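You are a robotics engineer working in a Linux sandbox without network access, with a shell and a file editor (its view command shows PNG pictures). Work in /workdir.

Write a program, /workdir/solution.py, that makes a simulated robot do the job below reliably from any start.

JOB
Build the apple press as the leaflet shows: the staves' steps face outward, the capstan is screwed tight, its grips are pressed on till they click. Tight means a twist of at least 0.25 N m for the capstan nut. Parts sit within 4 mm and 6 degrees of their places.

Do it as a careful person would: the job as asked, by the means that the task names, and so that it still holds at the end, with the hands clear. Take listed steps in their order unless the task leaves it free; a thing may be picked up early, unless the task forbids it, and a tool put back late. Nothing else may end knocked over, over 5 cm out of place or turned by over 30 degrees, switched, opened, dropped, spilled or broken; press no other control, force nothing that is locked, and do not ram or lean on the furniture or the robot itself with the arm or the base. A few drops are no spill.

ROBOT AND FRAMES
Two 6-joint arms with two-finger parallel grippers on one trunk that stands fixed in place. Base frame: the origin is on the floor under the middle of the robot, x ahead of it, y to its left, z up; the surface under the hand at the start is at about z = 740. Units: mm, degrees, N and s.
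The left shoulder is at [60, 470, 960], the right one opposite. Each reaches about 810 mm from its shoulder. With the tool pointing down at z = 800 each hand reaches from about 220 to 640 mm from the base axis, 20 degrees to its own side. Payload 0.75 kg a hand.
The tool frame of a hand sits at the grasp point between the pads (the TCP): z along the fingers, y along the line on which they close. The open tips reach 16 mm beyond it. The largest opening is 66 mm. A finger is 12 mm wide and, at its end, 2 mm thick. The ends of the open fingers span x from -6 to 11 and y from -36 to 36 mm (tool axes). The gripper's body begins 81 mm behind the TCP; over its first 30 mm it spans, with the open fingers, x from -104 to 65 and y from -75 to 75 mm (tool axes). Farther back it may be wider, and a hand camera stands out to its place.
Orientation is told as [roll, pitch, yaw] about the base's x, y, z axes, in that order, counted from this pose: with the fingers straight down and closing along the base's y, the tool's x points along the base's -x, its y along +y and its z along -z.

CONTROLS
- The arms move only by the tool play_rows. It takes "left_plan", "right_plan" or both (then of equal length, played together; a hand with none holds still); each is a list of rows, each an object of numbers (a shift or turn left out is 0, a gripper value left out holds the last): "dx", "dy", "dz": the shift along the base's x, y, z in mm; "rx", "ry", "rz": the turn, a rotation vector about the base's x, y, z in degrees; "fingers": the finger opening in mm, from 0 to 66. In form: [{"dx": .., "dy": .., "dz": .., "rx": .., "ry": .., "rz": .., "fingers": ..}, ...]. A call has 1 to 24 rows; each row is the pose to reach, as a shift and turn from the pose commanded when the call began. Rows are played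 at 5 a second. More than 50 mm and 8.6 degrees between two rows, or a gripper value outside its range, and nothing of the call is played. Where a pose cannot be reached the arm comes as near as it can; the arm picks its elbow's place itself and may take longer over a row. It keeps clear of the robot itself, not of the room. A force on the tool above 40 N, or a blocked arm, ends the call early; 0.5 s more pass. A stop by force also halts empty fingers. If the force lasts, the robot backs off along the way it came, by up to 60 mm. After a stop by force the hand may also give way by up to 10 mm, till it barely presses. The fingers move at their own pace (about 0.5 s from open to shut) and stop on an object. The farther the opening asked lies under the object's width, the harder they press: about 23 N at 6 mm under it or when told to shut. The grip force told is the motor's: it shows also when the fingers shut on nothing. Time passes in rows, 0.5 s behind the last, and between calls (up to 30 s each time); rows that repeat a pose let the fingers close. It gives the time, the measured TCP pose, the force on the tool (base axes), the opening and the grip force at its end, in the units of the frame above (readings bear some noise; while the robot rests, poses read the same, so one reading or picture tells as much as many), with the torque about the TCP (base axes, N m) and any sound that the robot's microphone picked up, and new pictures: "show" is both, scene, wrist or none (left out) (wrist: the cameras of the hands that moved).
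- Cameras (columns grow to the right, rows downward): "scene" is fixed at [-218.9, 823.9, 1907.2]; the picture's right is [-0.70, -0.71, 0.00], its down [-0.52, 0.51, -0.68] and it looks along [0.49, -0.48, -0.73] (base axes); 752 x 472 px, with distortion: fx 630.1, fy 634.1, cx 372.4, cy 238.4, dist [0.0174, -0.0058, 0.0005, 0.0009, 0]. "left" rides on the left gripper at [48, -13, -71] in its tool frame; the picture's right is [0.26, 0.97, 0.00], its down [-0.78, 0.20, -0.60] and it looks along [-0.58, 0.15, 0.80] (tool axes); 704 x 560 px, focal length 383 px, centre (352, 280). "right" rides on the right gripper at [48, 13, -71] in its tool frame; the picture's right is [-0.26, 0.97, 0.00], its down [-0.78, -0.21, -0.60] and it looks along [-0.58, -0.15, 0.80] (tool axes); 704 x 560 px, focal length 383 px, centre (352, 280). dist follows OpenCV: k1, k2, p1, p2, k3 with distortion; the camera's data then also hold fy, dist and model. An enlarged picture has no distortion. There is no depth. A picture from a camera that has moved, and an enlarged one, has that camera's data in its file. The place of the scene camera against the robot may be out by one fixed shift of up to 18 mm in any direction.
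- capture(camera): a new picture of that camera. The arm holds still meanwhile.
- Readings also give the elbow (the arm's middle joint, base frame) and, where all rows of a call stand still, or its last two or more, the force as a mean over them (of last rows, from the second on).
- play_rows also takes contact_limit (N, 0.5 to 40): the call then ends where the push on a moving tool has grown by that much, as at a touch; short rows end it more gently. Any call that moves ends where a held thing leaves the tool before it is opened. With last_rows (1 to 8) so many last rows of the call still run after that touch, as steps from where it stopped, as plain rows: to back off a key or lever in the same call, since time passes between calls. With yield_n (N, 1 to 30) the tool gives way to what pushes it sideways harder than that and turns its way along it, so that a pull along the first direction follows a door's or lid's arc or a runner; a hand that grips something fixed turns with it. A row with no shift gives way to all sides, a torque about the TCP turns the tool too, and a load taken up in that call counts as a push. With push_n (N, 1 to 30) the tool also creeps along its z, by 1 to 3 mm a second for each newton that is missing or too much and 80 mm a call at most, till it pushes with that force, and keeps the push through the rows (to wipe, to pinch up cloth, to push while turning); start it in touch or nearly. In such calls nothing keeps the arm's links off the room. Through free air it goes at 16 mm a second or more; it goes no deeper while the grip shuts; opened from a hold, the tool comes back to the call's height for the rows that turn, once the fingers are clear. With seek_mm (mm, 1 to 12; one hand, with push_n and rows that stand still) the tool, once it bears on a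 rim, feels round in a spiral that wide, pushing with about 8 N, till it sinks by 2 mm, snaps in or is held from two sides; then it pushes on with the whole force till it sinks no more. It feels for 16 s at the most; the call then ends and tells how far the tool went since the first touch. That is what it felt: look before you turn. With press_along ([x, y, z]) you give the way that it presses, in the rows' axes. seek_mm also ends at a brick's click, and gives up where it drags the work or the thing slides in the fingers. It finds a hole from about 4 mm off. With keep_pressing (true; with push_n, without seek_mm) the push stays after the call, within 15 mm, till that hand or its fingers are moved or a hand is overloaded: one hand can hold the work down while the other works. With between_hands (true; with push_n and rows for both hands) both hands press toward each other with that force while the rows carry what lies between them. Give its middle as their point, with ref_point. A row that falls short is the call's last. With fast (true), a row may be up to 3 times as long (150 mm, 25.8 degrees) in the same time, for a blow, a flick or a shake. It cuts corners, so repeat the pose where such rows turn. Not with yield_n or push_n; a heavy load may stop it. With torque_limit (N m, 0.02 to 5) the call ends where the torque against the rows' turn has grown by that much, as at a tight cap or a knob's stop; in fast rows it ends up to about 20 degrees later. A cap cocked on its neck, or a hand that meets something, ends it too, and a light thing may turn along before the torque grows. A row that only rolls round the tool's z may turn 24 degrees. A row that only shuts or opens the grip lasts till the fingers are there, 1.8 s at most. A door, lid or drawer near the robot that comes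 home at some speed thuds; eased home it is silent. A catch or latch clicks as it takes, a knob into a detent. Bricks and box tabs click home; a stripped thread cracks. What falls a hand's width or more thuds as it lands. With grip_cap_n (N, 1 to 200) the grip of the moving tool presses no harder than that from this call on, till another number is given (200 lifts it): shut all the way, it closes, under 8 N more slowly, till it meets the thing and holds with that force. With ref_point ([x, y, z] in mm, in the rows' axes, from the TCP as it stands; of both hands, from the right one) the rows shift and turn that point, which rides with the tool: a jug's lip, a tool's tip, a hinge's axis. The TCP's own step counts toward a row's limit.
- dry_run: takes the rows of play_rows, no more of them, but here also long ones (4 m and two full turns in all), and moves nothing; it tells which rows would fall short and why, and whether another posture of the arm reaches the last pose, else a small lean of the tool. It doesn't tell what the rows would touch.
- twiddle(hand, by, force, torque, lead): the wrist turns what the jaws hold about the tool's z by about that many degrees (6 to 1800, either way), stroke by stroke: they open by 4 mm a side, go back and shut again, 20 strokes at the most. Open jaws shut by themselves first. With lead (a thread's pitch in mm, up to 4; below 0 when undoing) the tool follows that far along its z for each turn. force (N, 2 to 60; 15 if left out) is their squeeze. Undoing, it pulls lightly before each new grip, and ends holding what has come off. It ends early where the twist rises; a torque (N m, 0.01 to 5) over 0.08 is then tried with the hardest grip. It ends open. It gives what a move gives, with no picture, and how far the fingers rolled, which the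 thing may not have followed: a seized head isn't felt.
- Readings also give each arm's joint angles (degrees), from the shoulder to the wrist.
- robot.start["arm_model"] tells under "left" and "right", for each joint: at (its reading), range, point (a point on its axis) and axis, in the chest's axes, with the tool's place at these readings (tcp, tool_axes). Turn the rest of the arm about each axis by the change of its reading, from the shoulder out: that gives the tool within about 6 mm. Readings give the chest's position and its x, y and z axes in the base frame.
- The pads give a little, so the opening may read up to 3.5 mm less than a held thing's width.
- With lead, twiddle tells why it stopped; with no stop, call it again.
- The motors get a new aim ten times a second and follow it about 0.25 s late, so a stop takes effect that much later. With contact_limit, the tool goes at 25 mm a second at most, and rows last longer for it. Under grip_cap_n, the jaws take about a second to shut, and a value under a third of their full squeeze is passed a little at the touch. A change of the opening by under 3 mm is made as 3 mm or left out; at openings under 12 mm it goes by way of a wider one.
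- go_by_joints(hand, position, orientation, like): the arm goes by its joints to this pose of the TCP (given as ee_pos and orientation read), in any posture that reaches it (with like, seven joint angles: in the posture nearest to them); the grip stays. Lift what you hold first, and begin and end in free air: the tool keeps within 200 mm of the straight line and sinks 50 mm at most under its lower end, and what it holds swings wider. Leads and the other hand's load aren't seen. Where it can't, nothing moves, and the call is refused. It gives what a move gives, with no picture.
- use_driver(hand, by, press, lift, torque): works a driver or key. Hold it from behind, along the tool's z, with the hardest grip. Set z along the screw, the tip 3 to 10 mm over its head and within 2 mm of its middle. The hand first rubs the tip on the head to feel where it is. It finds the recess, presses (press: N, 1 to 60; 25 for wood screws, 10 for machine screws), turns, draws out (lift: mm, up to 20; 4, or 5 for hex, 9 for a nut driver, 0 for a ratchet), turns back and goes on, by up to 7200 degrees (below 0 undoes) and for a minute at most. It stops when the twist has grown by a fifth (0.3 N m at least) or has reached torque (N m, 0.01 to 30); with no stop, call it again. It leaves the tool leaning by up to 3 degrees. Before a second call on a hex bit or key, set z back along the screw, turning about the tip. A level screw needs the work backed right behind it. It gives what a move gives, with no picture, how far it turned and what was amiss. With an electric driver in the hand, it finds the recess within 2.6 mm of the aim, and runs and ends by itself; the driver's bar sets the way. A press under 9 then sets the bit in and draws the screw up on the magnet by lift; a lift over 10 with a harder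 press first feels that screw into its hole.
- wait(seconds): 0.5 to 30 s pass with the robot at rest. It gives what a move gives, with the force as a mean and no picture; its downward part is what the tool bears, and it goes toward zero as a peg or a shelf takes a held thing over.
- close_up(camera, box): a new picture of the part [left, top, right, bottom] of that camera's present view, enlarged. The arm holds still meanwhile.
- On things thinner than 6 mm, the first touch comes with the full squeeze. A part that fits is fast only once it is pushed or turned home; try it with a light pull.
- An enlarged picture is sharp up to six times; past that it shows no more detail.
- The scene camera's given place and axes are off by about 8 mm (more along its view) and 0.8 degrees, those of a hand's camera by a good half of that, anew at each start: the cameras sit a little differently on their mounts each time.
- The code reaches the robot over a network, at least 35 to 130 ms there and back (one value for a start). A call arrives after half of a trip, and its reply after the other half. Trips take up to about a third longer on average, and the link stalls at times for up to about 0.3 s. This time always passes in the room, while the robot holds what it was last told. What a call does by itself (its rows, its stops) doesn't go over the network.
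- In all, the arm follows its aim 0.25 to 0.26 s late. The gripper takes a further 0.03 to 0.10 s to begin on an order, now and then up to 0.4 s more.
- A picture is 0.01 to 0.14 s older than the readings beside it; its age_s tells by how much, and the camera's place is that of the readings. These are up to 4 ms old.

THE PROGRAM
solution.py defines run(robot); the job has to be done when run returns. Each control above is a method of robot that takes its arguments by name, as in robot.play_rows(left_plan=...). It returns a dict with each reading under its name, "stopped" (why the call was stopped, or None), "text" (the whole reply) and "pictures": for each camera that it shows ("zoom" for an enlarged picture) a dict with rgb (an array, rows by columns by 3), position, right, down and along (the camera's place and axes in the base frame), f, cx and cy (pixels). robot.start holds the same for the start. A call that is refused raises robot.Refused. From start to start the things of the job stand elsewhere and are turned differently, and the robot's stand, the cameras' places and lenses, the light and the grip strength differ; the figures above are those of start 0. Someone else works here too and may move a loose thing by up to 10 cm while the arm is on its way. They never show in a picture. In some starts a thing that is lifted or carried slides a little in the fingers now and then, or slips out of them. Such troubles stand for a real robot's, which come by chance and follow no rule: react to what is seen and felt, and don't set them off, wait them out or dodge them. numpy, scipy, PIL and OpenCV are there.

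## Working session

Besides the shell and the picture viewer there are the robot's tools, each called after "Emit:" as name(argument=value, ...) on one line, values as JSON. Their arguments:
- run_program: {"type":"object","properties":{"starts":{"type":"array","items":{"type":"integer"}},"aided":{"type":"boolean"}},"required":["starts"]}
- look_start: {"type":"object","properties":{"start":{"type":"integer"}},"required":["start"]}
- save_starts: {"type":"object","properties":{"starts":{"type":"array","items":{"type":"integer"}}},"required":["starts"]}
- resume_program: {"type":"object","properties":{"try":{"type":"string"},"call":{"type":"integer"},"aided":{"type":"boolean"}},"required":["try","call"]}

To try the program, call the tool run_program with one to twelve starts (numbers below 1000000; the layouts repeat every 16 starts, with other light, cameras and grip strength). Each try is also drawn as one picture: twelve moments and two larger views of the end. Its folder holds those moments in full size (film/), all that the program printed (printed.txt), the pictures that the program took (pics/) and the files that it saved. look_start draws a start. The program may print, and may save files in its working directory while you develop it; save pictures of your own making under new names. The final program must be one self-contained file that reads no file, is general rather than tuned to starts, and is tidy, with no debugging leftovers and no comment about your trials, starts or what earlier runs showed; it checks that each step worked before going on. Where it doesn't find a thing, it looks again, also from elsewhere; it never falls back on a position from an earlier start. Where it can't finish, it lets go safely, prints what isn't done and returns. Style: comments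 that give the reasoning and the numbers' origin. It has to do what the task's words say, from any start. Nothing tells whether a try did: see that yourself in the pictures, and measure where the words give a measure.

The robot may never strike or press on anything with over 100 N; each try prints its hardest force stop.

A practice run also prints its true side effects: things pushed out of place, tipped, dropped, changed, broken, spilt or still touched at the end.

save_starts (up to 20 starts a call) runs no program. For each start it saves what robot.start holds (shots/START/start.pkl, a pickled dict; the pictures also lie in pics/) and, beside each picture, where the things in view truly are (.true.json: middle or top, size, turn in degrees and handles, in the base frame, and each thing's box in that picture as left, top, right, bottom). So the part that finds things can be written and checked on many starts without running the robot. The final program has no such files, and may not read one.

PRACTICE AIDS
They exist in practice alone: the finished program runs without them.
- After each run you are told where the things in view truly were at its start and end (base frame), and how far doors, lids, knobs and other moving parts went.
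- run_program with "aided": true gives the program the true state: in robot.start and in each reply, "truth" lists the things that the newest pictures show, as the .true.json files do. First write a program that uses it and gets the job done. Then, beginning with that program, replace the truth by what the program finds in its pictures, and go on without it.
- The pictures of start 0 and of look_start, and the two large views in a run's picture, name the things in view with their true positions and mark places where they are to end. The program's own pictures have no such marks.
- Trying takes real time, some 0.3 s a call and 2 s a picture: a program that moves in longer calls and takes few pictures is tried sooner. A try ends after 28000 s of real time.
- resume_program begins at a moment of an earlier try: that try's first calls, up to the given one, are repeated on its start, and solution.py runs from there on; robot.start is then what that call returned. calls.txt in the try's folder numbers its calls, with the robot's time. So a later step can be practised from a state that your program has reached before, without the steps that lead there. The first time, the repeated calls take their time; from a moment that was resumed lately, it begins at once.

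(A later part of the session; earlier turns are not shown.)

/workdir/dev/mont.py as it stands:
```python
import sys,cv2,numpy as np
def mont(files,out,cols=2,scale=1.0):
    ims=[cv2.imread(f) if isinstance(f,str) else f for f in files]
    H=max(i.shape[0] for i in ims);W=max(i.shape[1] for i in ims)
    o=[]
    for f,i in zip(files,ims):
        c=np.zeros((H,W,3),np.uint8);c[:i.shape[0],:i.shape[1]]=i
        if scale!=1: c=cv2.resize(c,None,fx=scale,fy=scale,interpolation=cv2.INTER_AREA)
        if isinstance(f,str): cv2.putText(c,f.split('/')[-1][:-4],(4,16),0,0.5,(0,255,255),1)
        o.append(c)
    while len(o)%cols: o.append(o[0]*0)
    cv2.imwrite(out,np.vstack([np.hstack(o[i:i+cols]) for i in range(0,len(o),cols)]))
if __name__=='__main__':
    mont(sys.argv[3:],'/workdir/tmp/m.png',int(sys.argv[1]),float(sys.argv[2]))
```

```bash
cd /workdir && md5sum solution.py dev/final_v3.py && ls runs | tail -20
```

```text
4ffdaa3a356aed181ca734f6d873da36  solution.py
4ffdaa3a356aed181ca734f6d873da36  dev/final_v3.py
054_start118
055_start111
055_start112
055_start118
059_start1000
059_start119
059_start121
059_start122
059_start123
059_start125
059_start127
059_start500024
060_start128
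060_start129
060_start130
060_start131
060_start132
060_start133
060_start134
060_start135
```

```bash
cd /workdir && cat src/90_job.py
```

```text
# ---------------------------------------------------------------- the job

SLOTS = turn(2, np.arange(8) * 45 * DEG) @ shift(SLOT_RADIUS)
CRANK_RADIUS = 47.0  # between the nut's hub and the staves
TWIST = 600.0  # N mm: over twice what is asked, since it is known only to about a quarter
PATIENCE = 14  # troubles in one step, before the job is given up


class Job(Handling):
    def __init__(self, robot):
        super().__init__(robot)
        self.within_reach = self.tried = self.checked = self.centred = False

    @property
    def unclicked(self):
        """How many grips sit on their pins without being fast. A grip snaps as it goes home, and pops if it is pulled loose."""
        return max(len(self.placed(GRIP)) - self.heard["snap"] + self.heard["pop"], 0)

    def todo(self):
        """The steps that remain, in the leaflet's order, each with its name."""
        lacking = Counter(PARTS) - Counter(part.kind for part in self.built)
        steps = [(self.rack is None, "look over the table", self.prepare),
                 (not self.within_reach, "bring the parts within reach", self.bring_within_reach),
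                 *[(lacking[kind], f"put the {kind.name} on the spindle", partial(self.stack, kind))
                   for kind in (STRAINER, BOARD, SPACER, COLLAR)],
                 (lacking[STAVE], "stand a stave in a slot", self.stand_stave),
                 (lacking[HOOP], "put the hoop on the staves", self.put_hoop),
                 (lacking[NUT], "put the capstan nut on the spindle", self.put_nut),
                 (not self.tight, "screw the capstan nut tight", self.screw_down),
                 (self.unclicked, "press the grip on till it clicks", self.press_grip),
                 (lacking[GRIP], "put a grip on the capstan", self.put_grip),
                 (not self.tried, "try the nut with the grips on", self.try_nut),
                 (not self.checked, "see that the grips are still on", self.check_grips),
                 (not self.centred, "centre the basket", self.centre_basket)]
        return [(name, step) for count, name, step in steps for _ in range(count)]

    def work(self):
        """Always take the first step that isn't done, so that what has come undone is made good."""
        troubles, upset = Counter(), False
        while (todo := self.todo()) and troubles[len(todo)] < PATIENCE:
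            (name, step), self.setbacks = todo[0], troubles[len(todo)]
            try:
                if upset:
                    self.recover()
                upset = False
                step()
            except Exception as trouble:  # a refused call, or a fit that breaks down, is a trouble like any other
                print(f"Trying to {name}: {trouble}.")
                troubles[len(todo)] += 1
                upset = True
        self.stand_clear()
        print("Not done: " + "; ".join(name for name, _ in todo) + "." if todo else "The press is built.")

    def stand_clear(self):
        """Set down what is held and take the hands away. A part that can't be set down stays held, since it would fall."""
        for _ in range(4):
            try:
                self.recover()
                for arm in self.arms.values():
                    self.withdraw(arm)
                return
            except Exception as trouble:
                print(f"Trying to take the hands away: {trouble}.")

    @property
    def nearer_arm(self):
        return min(self.arms.values(), key=lambda arm: norm(arm.geometry.shoulder - self.base[:3, 3]))

    def prepare(self):
        self.find_base()
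        for arm in sorted(self.arms.values(), key=lambda arm: norm(arm.geometry.shoulder - self.base[:3, 3])):
            self.calibrate(arm)
        self.survey()

    def bring_within_reach(self):
        """Parts behind the press can be got at only while it is low."""
        stack = [(BOARD.shape, self.base @ shift(z=14)), (SPACER.shape, self.base @ shift(z=68))]
        basket = stack + [(STAVE.shape, self.base @ slot) for slot in SLOTS]
        coming = {**dict.fromkeys((STRAINER, BOARD, SPACER, COLLAR), stack), **dict.fromkeys((HOOP, NUT, GRIP), basket), STAVE: stack}
        for _ in range(8 - self.setbacks):  # what can't be moved now gets another chance when its turn comes
            if not self.bring_forward(coming):
                break
        self.within_reach = True

    def leave(self, arm, seat, rise):
        """Let go of a part over its seat and see that it has got there, the right way round."""
        tool, kind = arm.tool, arm.held.kind
        try:
            self.release(arm, self.built, seat, rise)
            part, pictures = self.built[-1], [self.shoot(arm)]
            doubt = spread(1.5, 1.5, 3, 1.5, 1.5, 0.1 if kind.sides == ROUND else 5 if kind is NUT else 1.5)
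            while not self.refit(part, pictures[-1], doubt) or self.flipped(part, pictures):
                if len(pictures) == 3:
                    raise Trouble(f"the {kind.name} isn't seen in its place")
                pictures.append(self.look_at(arm, kind, self.base @ seat, tool, True))
            if kind is NUT:  # it may sit at any turn
                seat = seat @ turn(2, yaw_of(inverse(seat) @ part.frame))
            # A grip rests a little higher till it is pressed on.
            if kind.astray(part.frame, seat) > (7 if kind is GRIP else 4):
                raise Trouble(f"the {kind.name} doesn't sit in its place")
            part.frame = seat
            self.remap()
        except Trouble:
            if not arm.held:
                self.lose(self.built[-1])
            raise

    def flipped(self, part, pictures):
        fits = flip_fits(part.kind, [picture.covered(self.things([part])) for picture in pictures], self.base @ part.frame)
        return max(fit.surplus for fit in fits) > fits[0].surplus + CLEAR_LEAD

    def stack(self, kind):
        level = max((place(part.frame, part.kind.points)[:, 2].max() for part in self.built), default=0.0)
        entry = SPINDLE_TOP - level
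        self.bring(kind, shift(z=level) @ kind.likes, entry, 2, partial(self.leave, rise=entry + 18))

    def stand_stave(self):
        """Fill the slot that would be hardest to get at with all the others filled."""
        empty = [slot for slot in SLOTS if all(apart(STAVE, slot, part.frame) > 20 for part in self.placed(STAVE))]

        def hardship(slot):
            relief = self.relief_of(self.things() + [(STAVE.shape, self.base @ other) for other in empty if other is not slot])
            return sum(min(self.leave_costs(arm, STAVE, self.base @ slot[None], 36, relief).min(), 6) for arm in self.arms.values())

        self.bring(STAVE, max(empty, key=hardship)[None], SLOT_TOP, 1, partial(self.leave, rise=36))

    def put_hoop(self):
        """The inner finger has no room beside a stave, so the hoop is let go half way down their tops."""
        self.bring(HOOP, shift(z=STAVE_STEP) @ HOOP.likes, STAVE_TOP - STAVE_STEP, 10, partial(self.leave, rise=34))

    def put_nut(self):
        seats = shift(z=NUT_START) @ turn(2, np.arange(ROUND) * 2 * np.pi / ROUND)
        self.bring(NUT, seats, SPINDLE_TOP - NUT_START, -4, partial(self.leave, rise=35))

    # ---- the capstan nut

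    def screw_down(self):
        """Push the bar round with a shut hand, half a turn a stroke, along the side on which the hand moves away from its shoulder.

        The hand leans back, so on the other side the finger's shank would meet the bar first.
        """
        nut, centre, arm = self.placed(NUT)[0], self.base[:3, 3], self.nearer_arm
        outward = shift(*centre) @ turn(2, np.arctan2(*(centre - arm.geometry.shoulder)[1::-1]))

        def tools(angles, level, lean):
            spots = shift(CRANK_RADIUS * np.cos(angles), CRANK_RADIUS * np.sin(angles), level)
            return outward @ spots @ TOOL_DOWN @ turn(1, -lean) @ shift(*-TIP)

        lean = next((lean for lean in np.arange(20, 50, 5) * DEG
                     if arm.strain(arm.geometry.joints(tools(0.0, NUT_START + 48, lean))) < 1.0), 50 * DEG)
        if self.setbacks:
            self.sight_nut(arm)
        for _ in range(30):
            level = nut.frame[2, 3]
            # The finger comes down 28 degrees behind the bar and leaves it some 30 degrees past straight ahead.
            first = (yaw_of(inverse(outward) @ self.base @ nut.frame) + 10 * DEG) % np.pi + 18 * DEG
            self.go(arm, arm.geometry.joints(tools(first, level + 45, lean)), 0)
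            arm.slide(tools(first, level + 8, lean), 6)
            arm.settle(tools(first, level + 8, lean), TIP, 2.0, 2)
            if level > NUT_SEAT + 2.2:
                arc = np.linspace(first, -5 * DEG, int(first / (6 * DEG)) + 2)[1:]
                arm.follow(arm.geometry.joints(tools(arc, level + 8, lean)), free=False)
                tight = False
            else:
                tight = self.wind(arm, TIP, first + 5 * DEG, 14 * DEG)
            last = np.arctan2(*place(inverse(outward) @ arm.tool, TIP[None])[0, 1::-1]) % (2 * np.pi)
            arm.slide(tools(last + 12 * DEG, level + 8, lean), 4, free=False)
            arm.rise(40)
            turned = wrap(last - first + np.pi / 2) - np.pi / 2
            nut.frame = (shift(z=level + PITCH * turned / (2 * np.pi))
                         @ turn(2, yaw_of(inverse(self.base) @ outward) + last - (15 if tight else 27) * DEG))
            self.remap()
            self.sight_nut(arm, self.shoot(arm))
            if tight:
                self.tight = True
                return
        raise Trouble("the capstan nut doesn't get tight")

    def sight_nut(self, arm, picture=None):
        """Measure how far the nut has been turned; if it isn't where it was thought to be, from elsewhere and at any turn."""
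        nut = self.placed(NUT)[0]
        if picture and self.refit(nut, picture, spread(0.5, 0.5, 2, 1, 1, 10)):
            return
        for _ in range(3):
            self.go(arm, self.nearest(arm, vantage_points(arm, place(self.base, nut.middle[None]), (200, 300), (45, 80))), OPEN)
            if self.refit(nut, self.shoot(arm), spread(0.7, 0.7, 3, 1.5, 1.5, 45)):
                return
        if not self.tight and nut.frame[2, 3] > NUT_START - 2 * PITCH:  # any lower, the thread holds it
            self.lose(nut)
        raise Trouble("the capstan nut isn't seen on the spindle")

    def wind(self, arm, point, sweep, ahead):
        """Carry a point of the tool clockwise round the spindle by steps, feeling the twist; says whether the nut got tight.

        The bar lies ahead of the point by an angle. Each step is sized to add what force is still wanted.
        """
        start, force = arm.tool, 0.0
        spoke = (place(start, point[None])[0] - self.base[:3, 3]) * [1, 1, 0]
        lever, angle = norm(spoke) * np.cos(ahead), 0.0
        try:
            for _ in range(60):
                now = place(arm.tool, point[None])[0] - self.base[:3, 3]
                angle += wrap(np.arctan2(spoke[1], spoke[0]) - np.arctan2(now[1], now[0]) - angle)
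                if angle > sweep or force * lever > TWIST:
                    break
                normal = np.cross(turn(2, -angle - ahead)[:3, :3] @ unit(spoke), UP)
                levers = normal @ arm.levers(point)
                lag = levers / arm.STIFFNESS
                step = min(0.6 * (TWIST / lever - force) * 1000 * (lag @ levers) / lever + 2 * DEG, 10 * DEG)
                aim = arm.geometry.joints(shift(*(turn(2, -angle - step)[:3, :3] @ spoke - spoke)) @ start) + force * lag
                arm.follow(aim[None], free=False)
                force = max(normal @ arm.felt(point, aim), 0)
        except Stopped:
            return force * lever > TWIST / 2
        arm.push(point, np.zeros(3))
        return force * lever > TWIST

    def put_grip(self):
        """The fingers slip at about 18 N, less than a grip may need, so it is set on its pin and pressed from above."""
        nut = self.placed(NUT)[0]
        pins = [pin for pin in shift(np.array([PIN_RADIUS, -PIN_RADIUS]), 0, BAR_TOP)
                if all(norm((nut.frame @ pin - grip.frame)[:3, 3]) > 20 for grip in self.placed(GRIP))]
        self.bring(GRIP, np.concatenate([pin @ GRIP.likes for pin in pins]), PIN_TOP - BAR_TOP, 0, partial(self.leave, rise=35), nut)

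    def press_grip(self):
        """Press straight down on the grip with the lower corner of a shut hand, harder and harder till it snaps."""
        grips, wanted = self.placed(GRIP), self.unclicked
        grip = grips[self.setbacks % len(grips) if self.heard["pop"] else -1]  # a pop doesn't tell which one is loose
        self.tried = self.checked = False
        spot = place(self.base @ grip.frame, np.array([[0, 0, GRIP_TOP + 8]]))
        arm, corner, _ = self.poise(spot, lambda leans: TIP - np.outer(np.sign(leans), [6, 0, 0]))
        with suppress(Stopped):
            arm.slide(shift(z=-9) @ arm.tool, 2, free=False)
            for force in range(8, 45, 6):
                if self.unclicked < wanted or place(arm.tool, corner[None])[0, 2] < spot[0, 2] - 16:  # or nothing bears the hand
                    break
                arm.push(corner, -force * UP)
        arm.rise(30)
        if self.unclicked >= wanted:
            self.sight_grips()
            raise Trouble("the grip doesn't click")

    def sight_grips(self):
        """Measure the nut and the grips on it. A grip that further pictures from other sides don't show either is lost."""
        self.sight_nut(self.nearer_arm)
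        pictures = [self.picture(*self.shots[-1])]
        for grip in self.placed(GRIP):
            seat, spot = grip.frame, place(self.base, grip.middle[None])[0]
            for count in (0, 1, 2, 3):
                views = self.surround(spot, pictures, count) if count else pictures
                if views and self.refit(grip, views[-1], spread(2, 2, 2, 2, 2, 0.1)) and GRIP.astray(grip.frame, seat) < 7:
                    break
                grip.frame = seat
            else:
                self.lose(grip)
                raise Trouble("a grip isn't seen on its pin")

    def poise(self, spots, points, cost=lambda arm, tools: 0):
        """Bring a point of a shut hand to one of these spots, from above, in the easiest way; gives the arm, the point and which spot.

        The point may depend on the hand's lean; the cost is a further one, for an arm's tool poses per spot and way.
        """
        leans = np.tile(LEANS, ROUND)
        points = points(leans)
        tools = shift(*spots.T)[:, None] @ shut_hands() @ shift(*(TIP - points).T)
        costs = {arm: self.pose_costs(arm, tools, [0], 30, self.relief) + abs(leans) + cost(arm, tools) for arm in self.arms.values()}
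        arm = min(costs, key=lambda arm: costs[arm].min())
        if costs[arm].min() == np.inf:
            raise Trouble("no hand can get there")
        spot, way = np.unravel_index(costs[arm].argmin(), tools.shape[:2])
        self.go(arm, arm.geometry.joints(shift(z=30) @ tools[spot, way]), 0)
        arm.slide(tools[spot, way], 5)
        arm.settle(tools[spot, way], points[way], 1.0)
        return arm, points[way], spot

    def try_nut(self):
        """Pressing the grips on can ease the nut, so push one of them round till it is tight again.

        The side of a finger bears on the grip's solid top, since the thin ends could catch in its groove and pull it off.
        """
        if self.setbacks:
            self.sight_nut(self.nearer_arm)
        arms_of_bar, side = self.base @ self.placed(NUT)[0].frame @ NUT.likes, TIP - [0, 0, 8]
        spots = place(arms_of_bar @ turn(2, 28 * DEG), np.array([[PIN_RADIUS, 0, BAR_TOP + 27]]))[:, 0]
        pushes = -arms_of_bar[:, None, :3, 1]

        def awkwardness(arm, tools):
            # A push across the arm's reach is felt best. It should run along the fingers' closing line, and not the way they point.
            reach = unit((self.base[:3, 3] - arm.geometry.shoulder) * [1, 1, 0])
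            return (dot(pushes, reach) ** 2 + 2 * (1 - abs(dot(pushes, tools[..., :3, 1])))
                    + 6 * np.maximum(dot(pushes, tools[..., :3, 2]), 0))

        arm, _, _ = self.poise(spots, lambda leans: np.tile(side, (len(leans), 1)), awkwardness)
        start = arm.tool
        tight = self.wind(arm, side, 38 * DEG, 9 * DEG)
        arm.slide(start, 4, free=False)
        arm.rise(40)
        if not tight:
            raise Trouble("the capstan nut doesn't get tight")
        self.tried = True

    def check_grips(self):
        self.sight_grips()
        self.checked = True

    # ---- the basket

    def centre_basket(self):
        """The staves can lean in their slots, so that a touch may leave the hoop 7 mm off centre. Push it back, watching it."""
        hoop = self.placed(HOOP)[0]
        for _ in range(6):
            self.sight_hoop(hoop)
            if norm(hoop.frame[:2, 3]) < 2.2:
                self.centred = True
                return
            # The push goes on the outside of the hoop, or on the inside of a stave across from there.
            sides = [self.base @ hoop.frame @ like for like in HOOP.likes if (hoop.frame @ like)[:2, 0] @ unit(hoop.frame[:2, 3]) > 0.7]
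            spots = np.concatenate([place(side, np.array([[85.0, 0, 4], [-48, 0, 4]])) for side in sides])
            arm, _, spot = self.poise(spots, lambda leans: np.tile(TIP, (len(leans), 1)))
            start, way = arm.tool, -sides[spot // 2][:3, 0]
            wanted = -self.base[:3, :3] @ hoop.frame[:3, 3] @ way
            self.refit(hoop, self.shoot(arm), spread(2, 2, 1, 1, 1, 2))
            before = self.base @ hoop.frame
            for travel in np.arange(1.5, 13 + wanted, 1.5):
                arm.slide(shift(*travel * way) @ start, 2, free=False)
                self.refit(hoop, self.shoot(arm), spread(1.5, 1.5, 0.5, 0.5, 0.5, 1))
                if (self.base @ hoop.frame - before)[:3, 3] @ way > wanted - 1:
                    break
            arm.slide(start, 4, free=False)
            arm.rise(40)
        raise Trouble("the hoop doesn't stay centred")

    def sight_hoop(self, hoop):
        """Measure the hoop against the base in one picture from high above."""
        arm = self.nearer_arm
        rim = place(self.base @ hoop.frame @ HOOP.likes, np.array([[72.0, 0, 16]]))[:, 0]
        for _ in range(3):
            joints = vantage_points(arm, rim.mean(0), (190, 300), (50, 90), 12000)
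            self.go(arm, self.nearest(arm, joints[in_view(arm, joints, rim).all(1)]), OPEN)
            picture = self.shoot(arm)
            self.sight_support(arm, picture, None)
            if self.refit(hoop, self.picture(*self.shots[-1]), spread(4, 4, 1, 1, 1, 3)):
                return
        raise Trouble("the hoop isn't seen in its place")


def run(robot):
    Job(robot).work()
```

```bash
cd /workdir && cat src/80_handling.py
```

```text
# ---------------------------------------------------------------- taking and setting down

def apart(kind, first, second):
    """How far any point of a part lies from where it would be at another pose."""
    return norm(place(first, kind.points) - place(second, kind.points)).max(-1)


class Handling(Planner):
    """Moves parts, and deals with those that have been moved or have slipped."""

    tight = False  # whether the capstan nut is screwed home

    def find(self, kind, every=False):
        """The loose parts of a kind. A lost one is looked for nearby; all over the table too, if no other is left or all are wanted."""
        def known():
            return [part for part in self.loose if part.kind is kind]

        while self.missing()[kind] and kind in self.last_seen and self.search(kind, (110, 220)):
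            pass
        while self.missing()[kind] and (every or not known()) and self.search(kind, (110, 300, 1000)):
            pass
        self.last_seen.pop(kind, None)
        if not known():
            raise Trouble(f"the {kind.name} isn't to be found")
        return known()

    def look_at(self, arm, kind, frame, tool, again=False):
        """A picture of a part from a little behind and above a tool pose, where the arm errs as it will there; again, from elsewhere."""
        back, up, side = RANDOM.uniform([0, 15, -25 - 35 * again], [100, 90, 25 + 35 * again], (150, 3)).T
        joints = arm.geometry.joints(shift(z=up) @ tool @ shift(0, side, -back))
        joints = joints[arm.allows(joints)]
        joints = joints[self.bodies[arm.hand].clearance(self.relief, joints, OPEN) > 10]
        if not len(joints):
            joints = self.nearest(arm, vantage_points(arm, frame[:3, 3], (180, 320), (45, 90)))[None]
        upper = place(frame, kind.points[kind.normals @ frame[2, :3] > -0.1])
        seen = in_view(arm, joints, upper[::len(upper) // 60 + 1], self.relief).mean(1)
        away, fresh = (norm((arm.geometry.tool(joints) - other)[:, :3, 3]) for other in (tool, arm.tool))
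        self.go(arm, joints[np.argmax(seen - away / 600 + again * fresh / 300 - 0.1 * arm.strain(joints))], OPEN)
        return self.shoot(arm)

    def approach(self, plan):
        """Come to just above the grasp, measuring the part from farther off and again from there."""
        arm, part, kind, planned = plan.arm, plan.part, plan.part.kind, plan.part.frame
        for again in (False, True):
            picture = self.look_at(arm, kind, planned, plan.tool, again)
            if fit := measure(kind, [picture.covered(self.things([part]))], planned, 3, 3, 0.15):
                part.frame = fit.frame
                self.remap()
                break
        else:
            self.lose(part)
        if self.observe([picture], part) or not fit or apart(kind, part.frame, planned) > 8:
            raise Trouble(f"things round the {kind.name} aren't where they were")
        self.go(arm, arm.geometry.joints(raised(plan.tool, 30)), taking_gap(plan.width))
        fit = fit_shape(kind.shape, [self.shoot(arm).covered(self.things([part]))], part.frame,
                        resting_doubt(kind, part.frame, 1, 1))
        if fit.count > 40 and fit.share < 0.3:
            raise Trouble(f"the {kind.name} has moved")

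    def pinch(self, plan):
        """Come down to the grasp and close on the part. If it isn't as wide as it should be, it doesn't lie as was thought."""
        arm, tool = plan.arm, plan.tool
        try:
            arm.slide(raised(tool, 8))
            arm.settle(raised(tool, 8), PAD, 1.2)
            arm.slide(tool, 3)
            arm.settle(tool, PAD, 1.0, 2)
            arm.set_fingers(0, 5)
            if not -4.5 < arm.gap - plan.width < 2.5:  # the pads give, so the gap reads up to 3.5 mm under the width
                raise Trouble(f"the {arm.hand} fingers closed to {arm.gap:.0f} mm, not {plan.width:.0f}")
        except Trouble:
            self.lose(plan.part)
            arm.set_fingers(taking_gap(plan.width))
            arm.slide(raised(tool, 25), free=False)
            raise

    def take(self, plan):
        arm, part = plan.arm, plan.part
        self.approach(plan)
        self.pinch(plan)
        in_hand = inverse(arm.tool) @ part.frame
        arm.held, arm.pinched = Part(part.kind, shift(y=(plan.in_hand - in_hand)[1, 3]) @ in_hand), arm.gap  # the pads centre it
        self.loose.remove(part)
        self.remap()
        if part.kind is not STAVE or part.frame[2, 2] < 0.9:  # an upright stave may stand in a groove
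            self.draw_out(arm)
        self.lift_clear(arm)
        if self.check_hold(arm) and norm(step_of(inverse(in_hand) @ arm.held.frame)[3:]) > 15 * DEG:
            raise Trouble(f"the {part.kind.name} has swung in the fingers")

    def draw_out(self, arm):
        """Move a part sideways that lies on the table under or close beside something, like the spout, on which it would catch."""
        moves = pose(position=(turn(2, np.arange(16) * np.pi / 8)[:, None] @ shift(np.arange(0, 71, 5), 0, 4))[..., :3, 3])
        points = place(moves @ arm.tool @ arm.held.frame, arm.held.kind.points)
        under, close = ((self.relief.height(points, layer) > points[..., 2] + 4).mean(-1) for layer in (0, 5))
        if close[0, 0] and points[..., 2].min() < self.table + 8:
            steps = close[:, 1:] + 0.002 * self.pose_costs(arm, moves[:, 1:] @ arm.tool, [arm.gap], 40, self.relief)
            costs = np.where(close[:, 1:], np.inf, np.where(under[:, 1:] > under[0, 0], np.inf, steps).cumsum(1))
            if costs.min() < np.inf:
                goal = moves[:, 1:].reshape(-1, 4, 4)[costs.argmin()] @ arm.tool
                arm.rise(4, 2)
                arm.slide(goal, 4, free=False)

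    def lift_clear(self, arm):
        """Go straight up till the held part is out of whatever it stood in or on."""
        heights = np.arange(35, 140, 10)
        points = place(shift(z=heights) @ arm.tool @ arm.held.frame, arm.held.kind.points)
        arm.rise(heights[np.argmax(self.relief.clearance(points).min(1) > 2)], 6)

    def check_hold(self, arm):
        """Measure how the part sits in the fingers. Gives the picture with the part covered, or None if it can't be made out."""
        held = arm.held
        if held.kind is STAVE and arm.pinched - 2.5 > arm.gap > 1:
            # Seen from its end, a stave hardly shows a slide; but the fingers have passed from its body to its thin top.
            arm.pinched, held.frame = arm.gap, held.frame @ shift(z=-17)
            raise Trouble("the stave has slid down in the fingers")
        picture = self.shoot(arm)
        tool = picture.frame @ inverse(self.calibration.mount(arm.hand))
        # The pads fix the part along their line; it may shift between them and swing about that line.
        lever = np.eye(6)
        lever[:3, 3:] = np.cross(np.eye(3), held.frame[:3, 3] - PAD).T
        for slide, swing in ((1.5, 2.5), (5, 12), (7, 35)):
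            doubt = respread(lever @ spread(slide, 0.6, slide, 1.5, swing, 1.5) @ lever.T, held.frame)
            fit = fit_shape(held.kind.shape, [picture.covered(self.things())], tool @ held.frame, doubt)
            if fit.share > 0.5:
                held.frame = inverse(tool) @ fit.frame
                return picture.covered([(held.kind.shape, fit.frame)])
        return None

    def sight_support(self, arm, picture, support):
        """Measure what the held part goes on in the same picture as the part, so that the arm's errors drop out."""
        if support is None:
            self.sight_base(picture.covered(self.things()[1:]), self.base, self.calibration.base_doubt(arm.hand, arm.readings))
        else:
            self.refit(support, picture, spread(2, 2, 2, 1, 1, 2.5))

    def refit(self, part, picture, doubt):
        """Measure a part on the press anew; says whether it was seen."""
        guess = part.frame
        if part.kind is NUT:  # the spindle holds it, so errors needn't add up from fit to fit
            guess = shift(z=NUT_SEAT if self.tight else guess[2, 3]) @ turn(2, yaw_of(guess))
        fit = fit_shape(part.kind.shape, [picture.covered(self.things([part]))], self.base @ guess, doubt)
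        if fit.count < 30 or fit.found < 0.42 * fit.count + 10:  # the fewer the edges, the more easily they fit by chance
            return False
        change = inverse(self.base) @ fit.frame @ inverse(part.frame)
        for moved in [part] + self.placed(GRIP) * (part.kind is NUT):  # the grips ride on the nut
            moved.frame = change @ moved.frame
        for slot, stave in product(SLOTS, self.placed(STAVE) * (part.kind is HOOP)):  # and the staves' tops go with the hoop
            if apart(STAVE, slot, stave.frame) < 20:
                stave.frame = nudge(np.r_[slot[:3, 3], np.cross(UP, part.frame[:3, 3]) / STAVE_TOP]) @ pose(slot[:3, :3])
        self.remap()
        return True

    def insert(self, plan, seats, entry, rest, support=None):
        """Lower the held part to rest mm above one of its seats, and give that seat in the base's frame.

        Seats are given on the support, or else on the base. Entry is the height over a seat at which the part first engages.
        """
        arm, held = plan.arm, plan.arm.held

        def goals():
            return self.base @ (np.eye(4) if support is None else support.frame) @ seats

        def tool_at(rise, offset=(0, 0)):
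            return shift(*offset, rise) @ goals()[chosen] @ inverse(held.frame)

        chosen = apart(held.kind, goals(), plan.goal).argmin()
        self.go(arm, arm.geometry.joints(tool_at(entry + 18)))
        # A picture tells least about distance, so further tries go along the line of sight first.
        sight = unit((arm.tool @ held.frame - arm.tool @ arm.geometry.mount)[:2, 3])
        for along, across in ((0, 0), (0, 0), (2, 0), (-2, 0), (0, 2), (0, -2), (4, 0), (-4, 0)):
            offset = along * sight + across * sight[::-1] * [1, -1]
            for _ in range(3):
                before = tool_at(0)
                if not (picture := self.check_hold(arm)):
                    raise Trouble(f"the {held.kind.name} can't be made out in the fingers")
                self.sight_support(arm, picture, support)
                if apart(held.kind, held.frame, plan.in_hand) > 6:
                    if (goal := self.easiest(arm, shift(z=rest) @ goals(), entry + 10)) is None:
                        raise Trouble(f"the {held.kind.name} sits too badly in the fingers")
                    chosen = apart(held.kind, goals(), goal).argmin()
                if apart(held.kind, tool_at(0) @ held.frame, before @ held.frame) < 4:
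                    break
                self.go(arm, arm.geometry.joints(tool_at(entry + 14)))
            arm.slide(tool_at(entry + 5, offset), 4)
            arm.settle(tool_at(entry + 5, offset), held.frame[:3, 3])
            arm.slide(tool_at(max(entry - 9, rest), offset), 2, free=False)
            if (arm.tool @ held.frame - goals()[chosen])[2, 3] < entry - 4:
                arm.slide(tool_at(rest), 5, free=False)
                return inverse(self.base) @ goals()[chosen]
            arm.slide(tool_at(entry + 14), 4, free=False)
        raise Trouble(f"the {held.kind.name} doesn't go in")

    def lay_down(self, arm, spot):
        """Set the held part on the table."""
        held = arm.held
        self.go(arm, arm.geometry.joints(shift(z=25) @ spot @ inverse(held.frame)))
        with suppress(Trouble):
            self.check_hold(arm)
        tool = spot @ inverse(held.frame)
        arm.slide(shift(z=6) @ tool, 5)
        arm.settle(shift(z=6) @ tool, held.frame[:3, 3], 2.0)
        arm.slide(shift(z=-3) @ tool, 1.5, free=False)
        spot = pose(spot[:3, :3], np.r_[(arm.tool @ held.frame)[:2, 3], spot[2, 3]])
        self.release(arm, self.loose, spot, 40)

    def release(self, arm, parts, frame, rise):
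        """Let go of the held part, which then is one of these parts and at this pose."""
        arm.set_fingers(leaving_gap(arm.gap + 1), 4)
        parts.append(Part(arm.held.kind, frame))
        arm.held = None
        self.remap()
        arm.rise(rise)

    def put_aside(self, arm):
        """Set the held part on a free spot: in its usual way of lying, or in another, or else at whatever slant the hand can manage."""
        kind, spots = arm.held.kind, self.free_spots(arm.held.kind, arm)
        level = (spots[:, None] @ kind.likes).reshape(-1, 4, 4)
        usual = angle_between(level[:, 2, :3], kind.rests[0, 2, :3]) < 0.1
        hanging = pose((shut_hands()[::7] @ arm.held.frame)[:, :3, :3]) @ shift(*-kind.shape.middle)
        hanging = shift(z=-place(hanging, kind.points)[..., 2].min(1)) @ hanging
        floors = shift(*np.unique(place(spots, kind.shape.middle[None])[:, 0, :2].round(-1), axis=0).T, self.table)
        for goals in (level[usual], level[~usual], (floors[:, None] @ hanging).reshape(-1, 4, 4)):
            if (goal := self.easiest(arm, goals, 30)) is not None:
                self.lay_down(arm, goal)
                if not kind.is_level(goal):  # it topples
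                    self.lose(self.loose[-1])
                return
        raise Trouble(f"the {kind.name} can't be set down anywhere")

    def recover(self):
        """After a trouble, leave the hands empty and in free air."""
        for arm in (arm for arm in self.arms.values() if arm.hand not in self.away):
            if arm.held:
                arm.set_fingers(0)
                if arm.gap < 1:
                    self.last_seen[arm.held.kind] = arm.tool @ arm.held.frame
                    arm.held = None
            if arm.held:
                self.lift_clear(arm)
                self.put_aside(arm)
            elif self.bodies[arm.hand].clearance(self.relief, arm.joints[None], arm.gap)[0] < 15:
                arm.rise(40)

    def shove(self, plan):
        """Make a push. A stave that serves for it is stood back in its place."""
        arm, part, tool = plan.arm, plan.part, plan.start
        if plan.grasp:
            self.take(plan.grasp)
            self.go(arm, arm.geometry.joints(shift(z=45) @ plan.start @ inverse(arm.held.frame)))
            self.check_hold(arm)
            tool = plan.start @ inverse(arm.held.frame)
        else:
            self.go(arm, arm.geometry.joints(shift(z=40) @ tool), 0)
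        arm.slide(tool, 5)
        arm.settle(tool, TIP, 2.0, 2)
        part.frame = plan.travel @ part.frame
        self.lose(part)
        arm.slide(plan.travel @ tool, 4, free=False)
        arm.slide(shift(*-8 * unit(plan.travel[:3, 3])) @ arm.tool, 4, free=False)
        arm.rise(45)
        if plan.grasp:
            home = inverse(self.base) @ plan.grasp.part.frame
            self.release(arm, self.loose, self.base @ self.insert(plan.grasp, home[None], RACK_TOP - RACK_PLACES[0, 2, 3], 0), 40)

    def bring(self, kind, seats, entry, rest, finish, support=None):
        """Take a part of a kind to one of its seats, by way of pushes and spots on the table if need be, and finish it there."""
        for _ in range(6):
            if strays := self.strays(kind):
                self.move_aside(strays)
                continue
            parts, goals = self.find(kind), self.base @ (np.eye(4) if support is None else support.frame) @ seats
            for part in parts:
                if kind.astray(part.frame, goals).min() < 4:  # it fell into its place
                    self.loose.remove(part)
                    self.built.append(Part(kind, inverse(self.base) @ goals[apart(kind, part.frame, goals).argmin()]))
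                    return
            plan = self.plan(parts, shift(z=rest + 1) @ goals, entry - rest + 18)
            if isinstance(plan, Shove):
                self.shove(plan)
                continue
            self.take(plan)
            if plan.final:
                finish(plan.arm, self.insert(plan, seats, entry, rest, support))
                return
            self.lay_down(plan.arm, plan.goal)
        raise Trouble(f"no grasp gets the {kind.name} to its place")

    def bring_forward(self, coming):
        """Move one of the parts that the press would shut in, and say whether there was any.

        For each kind, coming gives what will stand on the press when its turn comes.
        """
        def shut_in(part):
            later = self.relief_of(self.things([other for other in self.loose if other is not part]) + coming[part.kind])
            return min(self.take_costs(arm, part, later).min() for arm in self.arms.values()) > 4.5

        parts = self.strays() or [part for kind in coming for part in self.find(kind, every=True) if shut_in(part)]
        if parts:
            self.move_aside(parts)
        return bool(parts)

    def strays(self, wanted=None):
        """The parts that have fallen on the press, but for those of a wanted kind. Whatever has gone missing is looked for first."""
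        for kind in list(self.last_seen):
            self.find(kind)
        return [part for part in self.loose if part.kind is not wanted and self.on_press(part)]

    def move_aside(self, parts):
        """Lay one of these parts on a free spot in easy reach, or else push one."""
        for part in parts:
            takes = {(arm, part): self.take_costs(arm, part, self.relief) for arm in self.arms.values()}
            if plan := self.plan_relay(takes, {arm: np.zeros((1, len(part.kind.grasps[1]))) for arm in self.arms.values()}):
                self.take(plan)
                self.lay_down(plan.arm, plan.goal)
                return
        if not (plan := cheapest(map(self.plan_shove, parts))):
            raise Trouble(f"no hand can get at the {parts[0].kind.name}")
        self.shove(plan)
```

```bash
cd /workdir && cat dev/lib.py dev/rebuild.py dev/ends.py; cat runs/060_start129/printed.txt; ls runs/060_start129 runs/060_start129/pics | head -30; ls runs/060_start129/pics | wc -l
```

```text
import sys,glob,pickle,time
sys.path.insert(0,'/workdir/dev')
for _f in sorted(glob.glob('/workdir/src/*.py')): exec(compile(open(_f).read(),_f,'exec'))
from mont import mont
np.set_printoptions(precision=2,suppress=True,linewidth=200)
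def canvas(p,s=1,gamma=.7):
    im=(255*(p.image.rgb[...,::-1]/255.)**gamma).astype(np.uint8)
    return cv2.resize(im,None,fx=s,fy=s,interpolation=cv2.INTER_CUBIC)
def dots(im,uv,col,s=1,r=.9):
    for u,v in (uv+.5)*s-.5:
        if abs(u)<5000 and abs(v)<5000: cv2.circle(im,(int(u*16),int(v*16)),int(r*16),col,-1,cv2.LINE_AA,4)
    return im
def overlay(p,shape,T,im=None,s=1,lit=False,col=None,r=1.1):
    if im is None: im=canvas(p,s)
    o=Outline(p,shape,T,lit)
    if len(o.points):
        uv=o.project(T)[1];g,w,_,px=o.match(T,.6);ok=(w>.2)&(abs(g)<1.5*np.hypot(.5*px,.15))
        dots(im,uv[ok],col or (0,255,0),s,r);dots(im,uv[~ok],col or (255,0,255),s,r)
    return im
def label(im,t): cv2.putText(im,t,(4,18),0,.55,(0,255,255),1,cv2.LINE_AA);return im
def crop(im,uv,pad=25,size=470):
    lo=uv.min(0)-pad;hi=uv.max(0)+pad;c=(lo+hi)/2;h=max(hi-lo)/2;k=size/(2*h)
    return cv2.warpAffine(im,np.array([[k,0,size/2-k*c[0]],[0,k,size/2-k*c[1]]]),(size,size),flags=cv2.INTER_CUBIC)
class FakeRobot:
    def __init__(s,n): s.start=pickle.load(open(f'/workdir/shots/{n%16}/start.pkl','rb'))
def unpack(shots): return [(h,{**d,'rgb':cv2.imdecode(d['rgb'],1)},*r) for h,d,*r in shots]
def load(run,cls=None):
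    D=pickle.load(open(f'/workdir/runs/{run}/data.pkl','rb'));c=(cls or Cell)(FakeRobot(int(run.split('start')[1])))
    c.calibration.values=D['cal'];c.shots=unpack(D['shots']);return c,D
U=np.array([1,1,1,DEG,DEG,DEG])

exec(compile(open('/workdir/dev/hook.py').read(),'hook','exec'))
def ck(path):
    if not path.endswith('.pkl'): path=sorted(glob.glob(f'/workdir/runs/{path}*/ck_*.pkl'))[-1]
    return restore(None,path) if 0 else _ck(path)
def _ck(path):
    c=undump(path);c.bodies={h:Body(a) for h,a in c.arms.items()}
    upgrade(c); c.remap()
    return c
def show(ims,cols=2,scale=1.0): mont(ims,'/workdir/tmp/m.png',cols,scale)
class Plot:
    def __init__(s,x0,x1,y0,y1,size=480,title=''):
        s.b=(x0,x1,y0,y1);s.n=size;s.im=np.full((size,size,3),255,np.uint8)
        def ticks(a,b):
            st=10**np.floor(np.log10((b-a)/4)); st*=5 if (b-a)/st>20 else 2 if (b-a)/st>10 else 1
            return np.arange(np.ceil(a/st)*st,b,st)
        for x in ticks(x0,x1): cv2.line(s.im,s.px(x,y0),s.px(x,y1),(220,)*3); cv2.putText(s.im,'%g'%x,(s.px(x,y0)[0],size-4),0,.33,(0,0,0))
        for y in ticks(y0,y1): cv2.line(s.im,s.px(x0,y),s.px(x1,y),(220,)*3); cv2.putText(s.im,'%g'%y,(2,s.px(x0,y)[1]),0,.33,(0,0,0))
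        cv2.putText(s.im,title,(40,14),0,.45,(0,0,0))
    def px(s,x,y): return (int((x-s.b[0])/(s.b[1]-s.b[0])*s.n),int((s.b[3]-y)/(s.b[3]-s.b[2])*s.n))
    def dot(s,x,y,col=(0,0,0),r=2): cv2.circle(s.im,s.px(x,y),r,col,-1,cv2.LINE_AA)
import json
def pics(run,c,lo=0,hi=1e9,gap=66):
    out=[]
    for f in sorted(glob.glob(f'/workdir/runs/{run}/pics/*.json')):
        n,h=f.split('/')[-1][:-5].split('_')[:2]
        if h not in HANDS or not lo<=int(n)<=hi or f.endswith('true.json'): continue
        d=json.load(open(f)); d['rgb']=cv2.imread(f[:-4]+'png')[...,::-1].copy(); out.append((int(n),c.picture(h,d,gap)))
    return out
def calls_pics(run,c,lo=0,hi=1e9,gap=66):
    """pictures by call number"""
    caps=[int(l.split()[0]) for l in open(f'/workdir/runs/{run}/calls.txt') if l.split()[-1]=='capture']
    fs=[f for f in sorted(glob.glob(f'/workdir/runs/{run}/pics/*.json'),key=lambda f:int(f.split('/')[-1].split('_')[0])) if not f.endswith('true.json') and not f.split('/')[-1].startswith('000')]
    out=[]
    for n,f in zip(caps,fs):
        if lo<=n<=hi:
            d=json.load(open(f)); d['rgb']=cv2.imread(f[:-4]+'png')[...,::-1].copy(); out.append((n,c.picture(f[:-5].split('_')[-1],d,gap)))
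    return out
def relim(c,x0=150,x1=1000,y0=-700,y1=750,s=.6):
    h=c.relief.layers[:,0].reshape(1750,850)/4
    im=cv2.applyColorMap(np.clip(h*1.6+25*(h>0),0,255).astype(np.uint8),cv2.COLORMAP_TURBO)[y0+900:y1+900,x0-150:x1-150]
    return cv2.resize(np.ascontiguousarray(np.rot90(np.flipud(im))),None,fx=s,fy=s,interpolation=cv2.INTER_AREA)
"""Job state from a final-build run's saved pictures: rebuild(run, nut_yaw) with everything built."""
from lib import *
import json,os
def saved(run):
    out=[]
    for f in sorted(glob.glob(f'/workdir/runs/{run}/pics/*.png'),key=lambda f:int(os.path.basename(f).split('_')[0])):
        n,h=os.path.basename(f)[:-4].split('_')
        if h in HANDS: out.append((int(n),h,f))
    return out
def data_of(f):
    d=json.load(open(f[:-4]+'.json')); d['rgb']=cv2.imread(f)[...,::-1].copy(); return d
def rebuild(run,yaw):
    n=int(run.split('start')[1]); rb=Spy(type('R',(),dict(start=FakeRobot(n).start,Refused=Exception))()); c=Job(rb); cal=c.calibration
    for k,h,f in [s for s in saved(run) if s[0]>2][:26]:
        d=data_of(f); c.shots.append((h,d,OPEN)); p=c.picture(*c.shots[-1]); good=cal.count(h)
        if good>=9: continue
        guess,doubt=c.base,cal.base_doubt(h,cal.read_joints(h,d))
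        if not good:
            spot,share=c.red_disc(p)
            if share<.25: continue
            guess,doubt=pose(guess[:3,:3],np.r_[spot[:2],guess[2,3]]),spread(8,8,16,3.5,3.5,7)
            if not cal.views: cal.expect(spot)
        print(k,h,any(c.sight_base(p,guess,doubt,t) for t in (1500,6000)),end='; ')
    c.rack=c.base@shift(-120,250,-BOWL_FLOOR); c.within_reach=c.tight=True
    c.blocks=c.easel=roofs(c.base[0,3]+230,1000,-900,850,c.table+290)
    c.built=[Part(k,shift(z=z)) for k,z in ((STRAINER,0),(BOARD,14),(SPACER,42),(SPACER,68),(COLLAR,94))]+[Part(STAVE,s) for s in SLOTS]+[Part(HOOP,shift(z=STAVE_STEP))]
    nut=shift(z=NUT_SEAT)@turn(2,yaw*DEG); c.built+=[Part(NUT,nut)]+[Part(GRIP,nut@shift(x,0,BAR_TOP)) for x in (PIN_RADIUS,-PIN_RADIUS)]; c.heard['snap']=2
    c.remap(); return c
if __name__=='__main__':
    c=rebuild(sys.argv[1],float(sys.argv[2])); print(c.base, c.calibration.values[:6]/DEG)
    k,h,f=saved(sys.argv[1])[-1]; p=c.picture(h,data_of(f),OPEN); print(c.refit(c.placed(NUT)[0],p,spread(1,1,1,1,1,3)),c.placed(NUT)[0].frame)
    c.shots=deque(maxlen=60); dump('/workdir/tmp/ck_%s.pkl'%sys.argv[3],c)
"""dev/x ends.py 054 -> last hand pictures of each try"""
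from rebuild import *
ims=[]
for d in sorted(glob.glob('/workdir/runs/%s_*'%sys.argv[1])):
    run=os.path.basename(d); k,h,f=saved(run)[-1]
    im=(255*(cv2.imread(f)/255.)**.75).astype(np.uint8); ims.append(label(cv2.resize(im,None,fx=.68,fy=.68,interpolation=cv2.INTER_AREA),run+' '+str(k)))
show(ims,4)
Trying to stand a stave in a slot: the left arm was stopped: stopped in row 6 (left hand): the held thing left the tool; the commanded pose is now the measured one.
Trying to put the capstan nut on the spindle: the capstan nut doesn't go in.
Trying to put the capstan nut on the spindle: the right arm was stopped: stopped in row 6 (right hand): the held thing left the tool; the commanded pose is now the measured one.
Trying to put a grip on the capstan: the left arm was stopped: stopped in row 6 (left hand): the held thing left the tool; the commanded pose is now the measured one.
The press is built.
runs/060_start129:
calls.txt
film
film.png
pics
printed.txt
solution.py

runs/060_start129/pics:
000_left.json
000_left.png
000_right.json
000_right.png
000_scene.json
000_scene.png
008_left.json
008_left.png
014_left.json
014_left.png
018_left.json
018_left.png
022_left.json
022_left.png
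025_left.json
025_left.png
027_left.json
027_left.png
030_left.json
030_left.png
038_right.json
332
```

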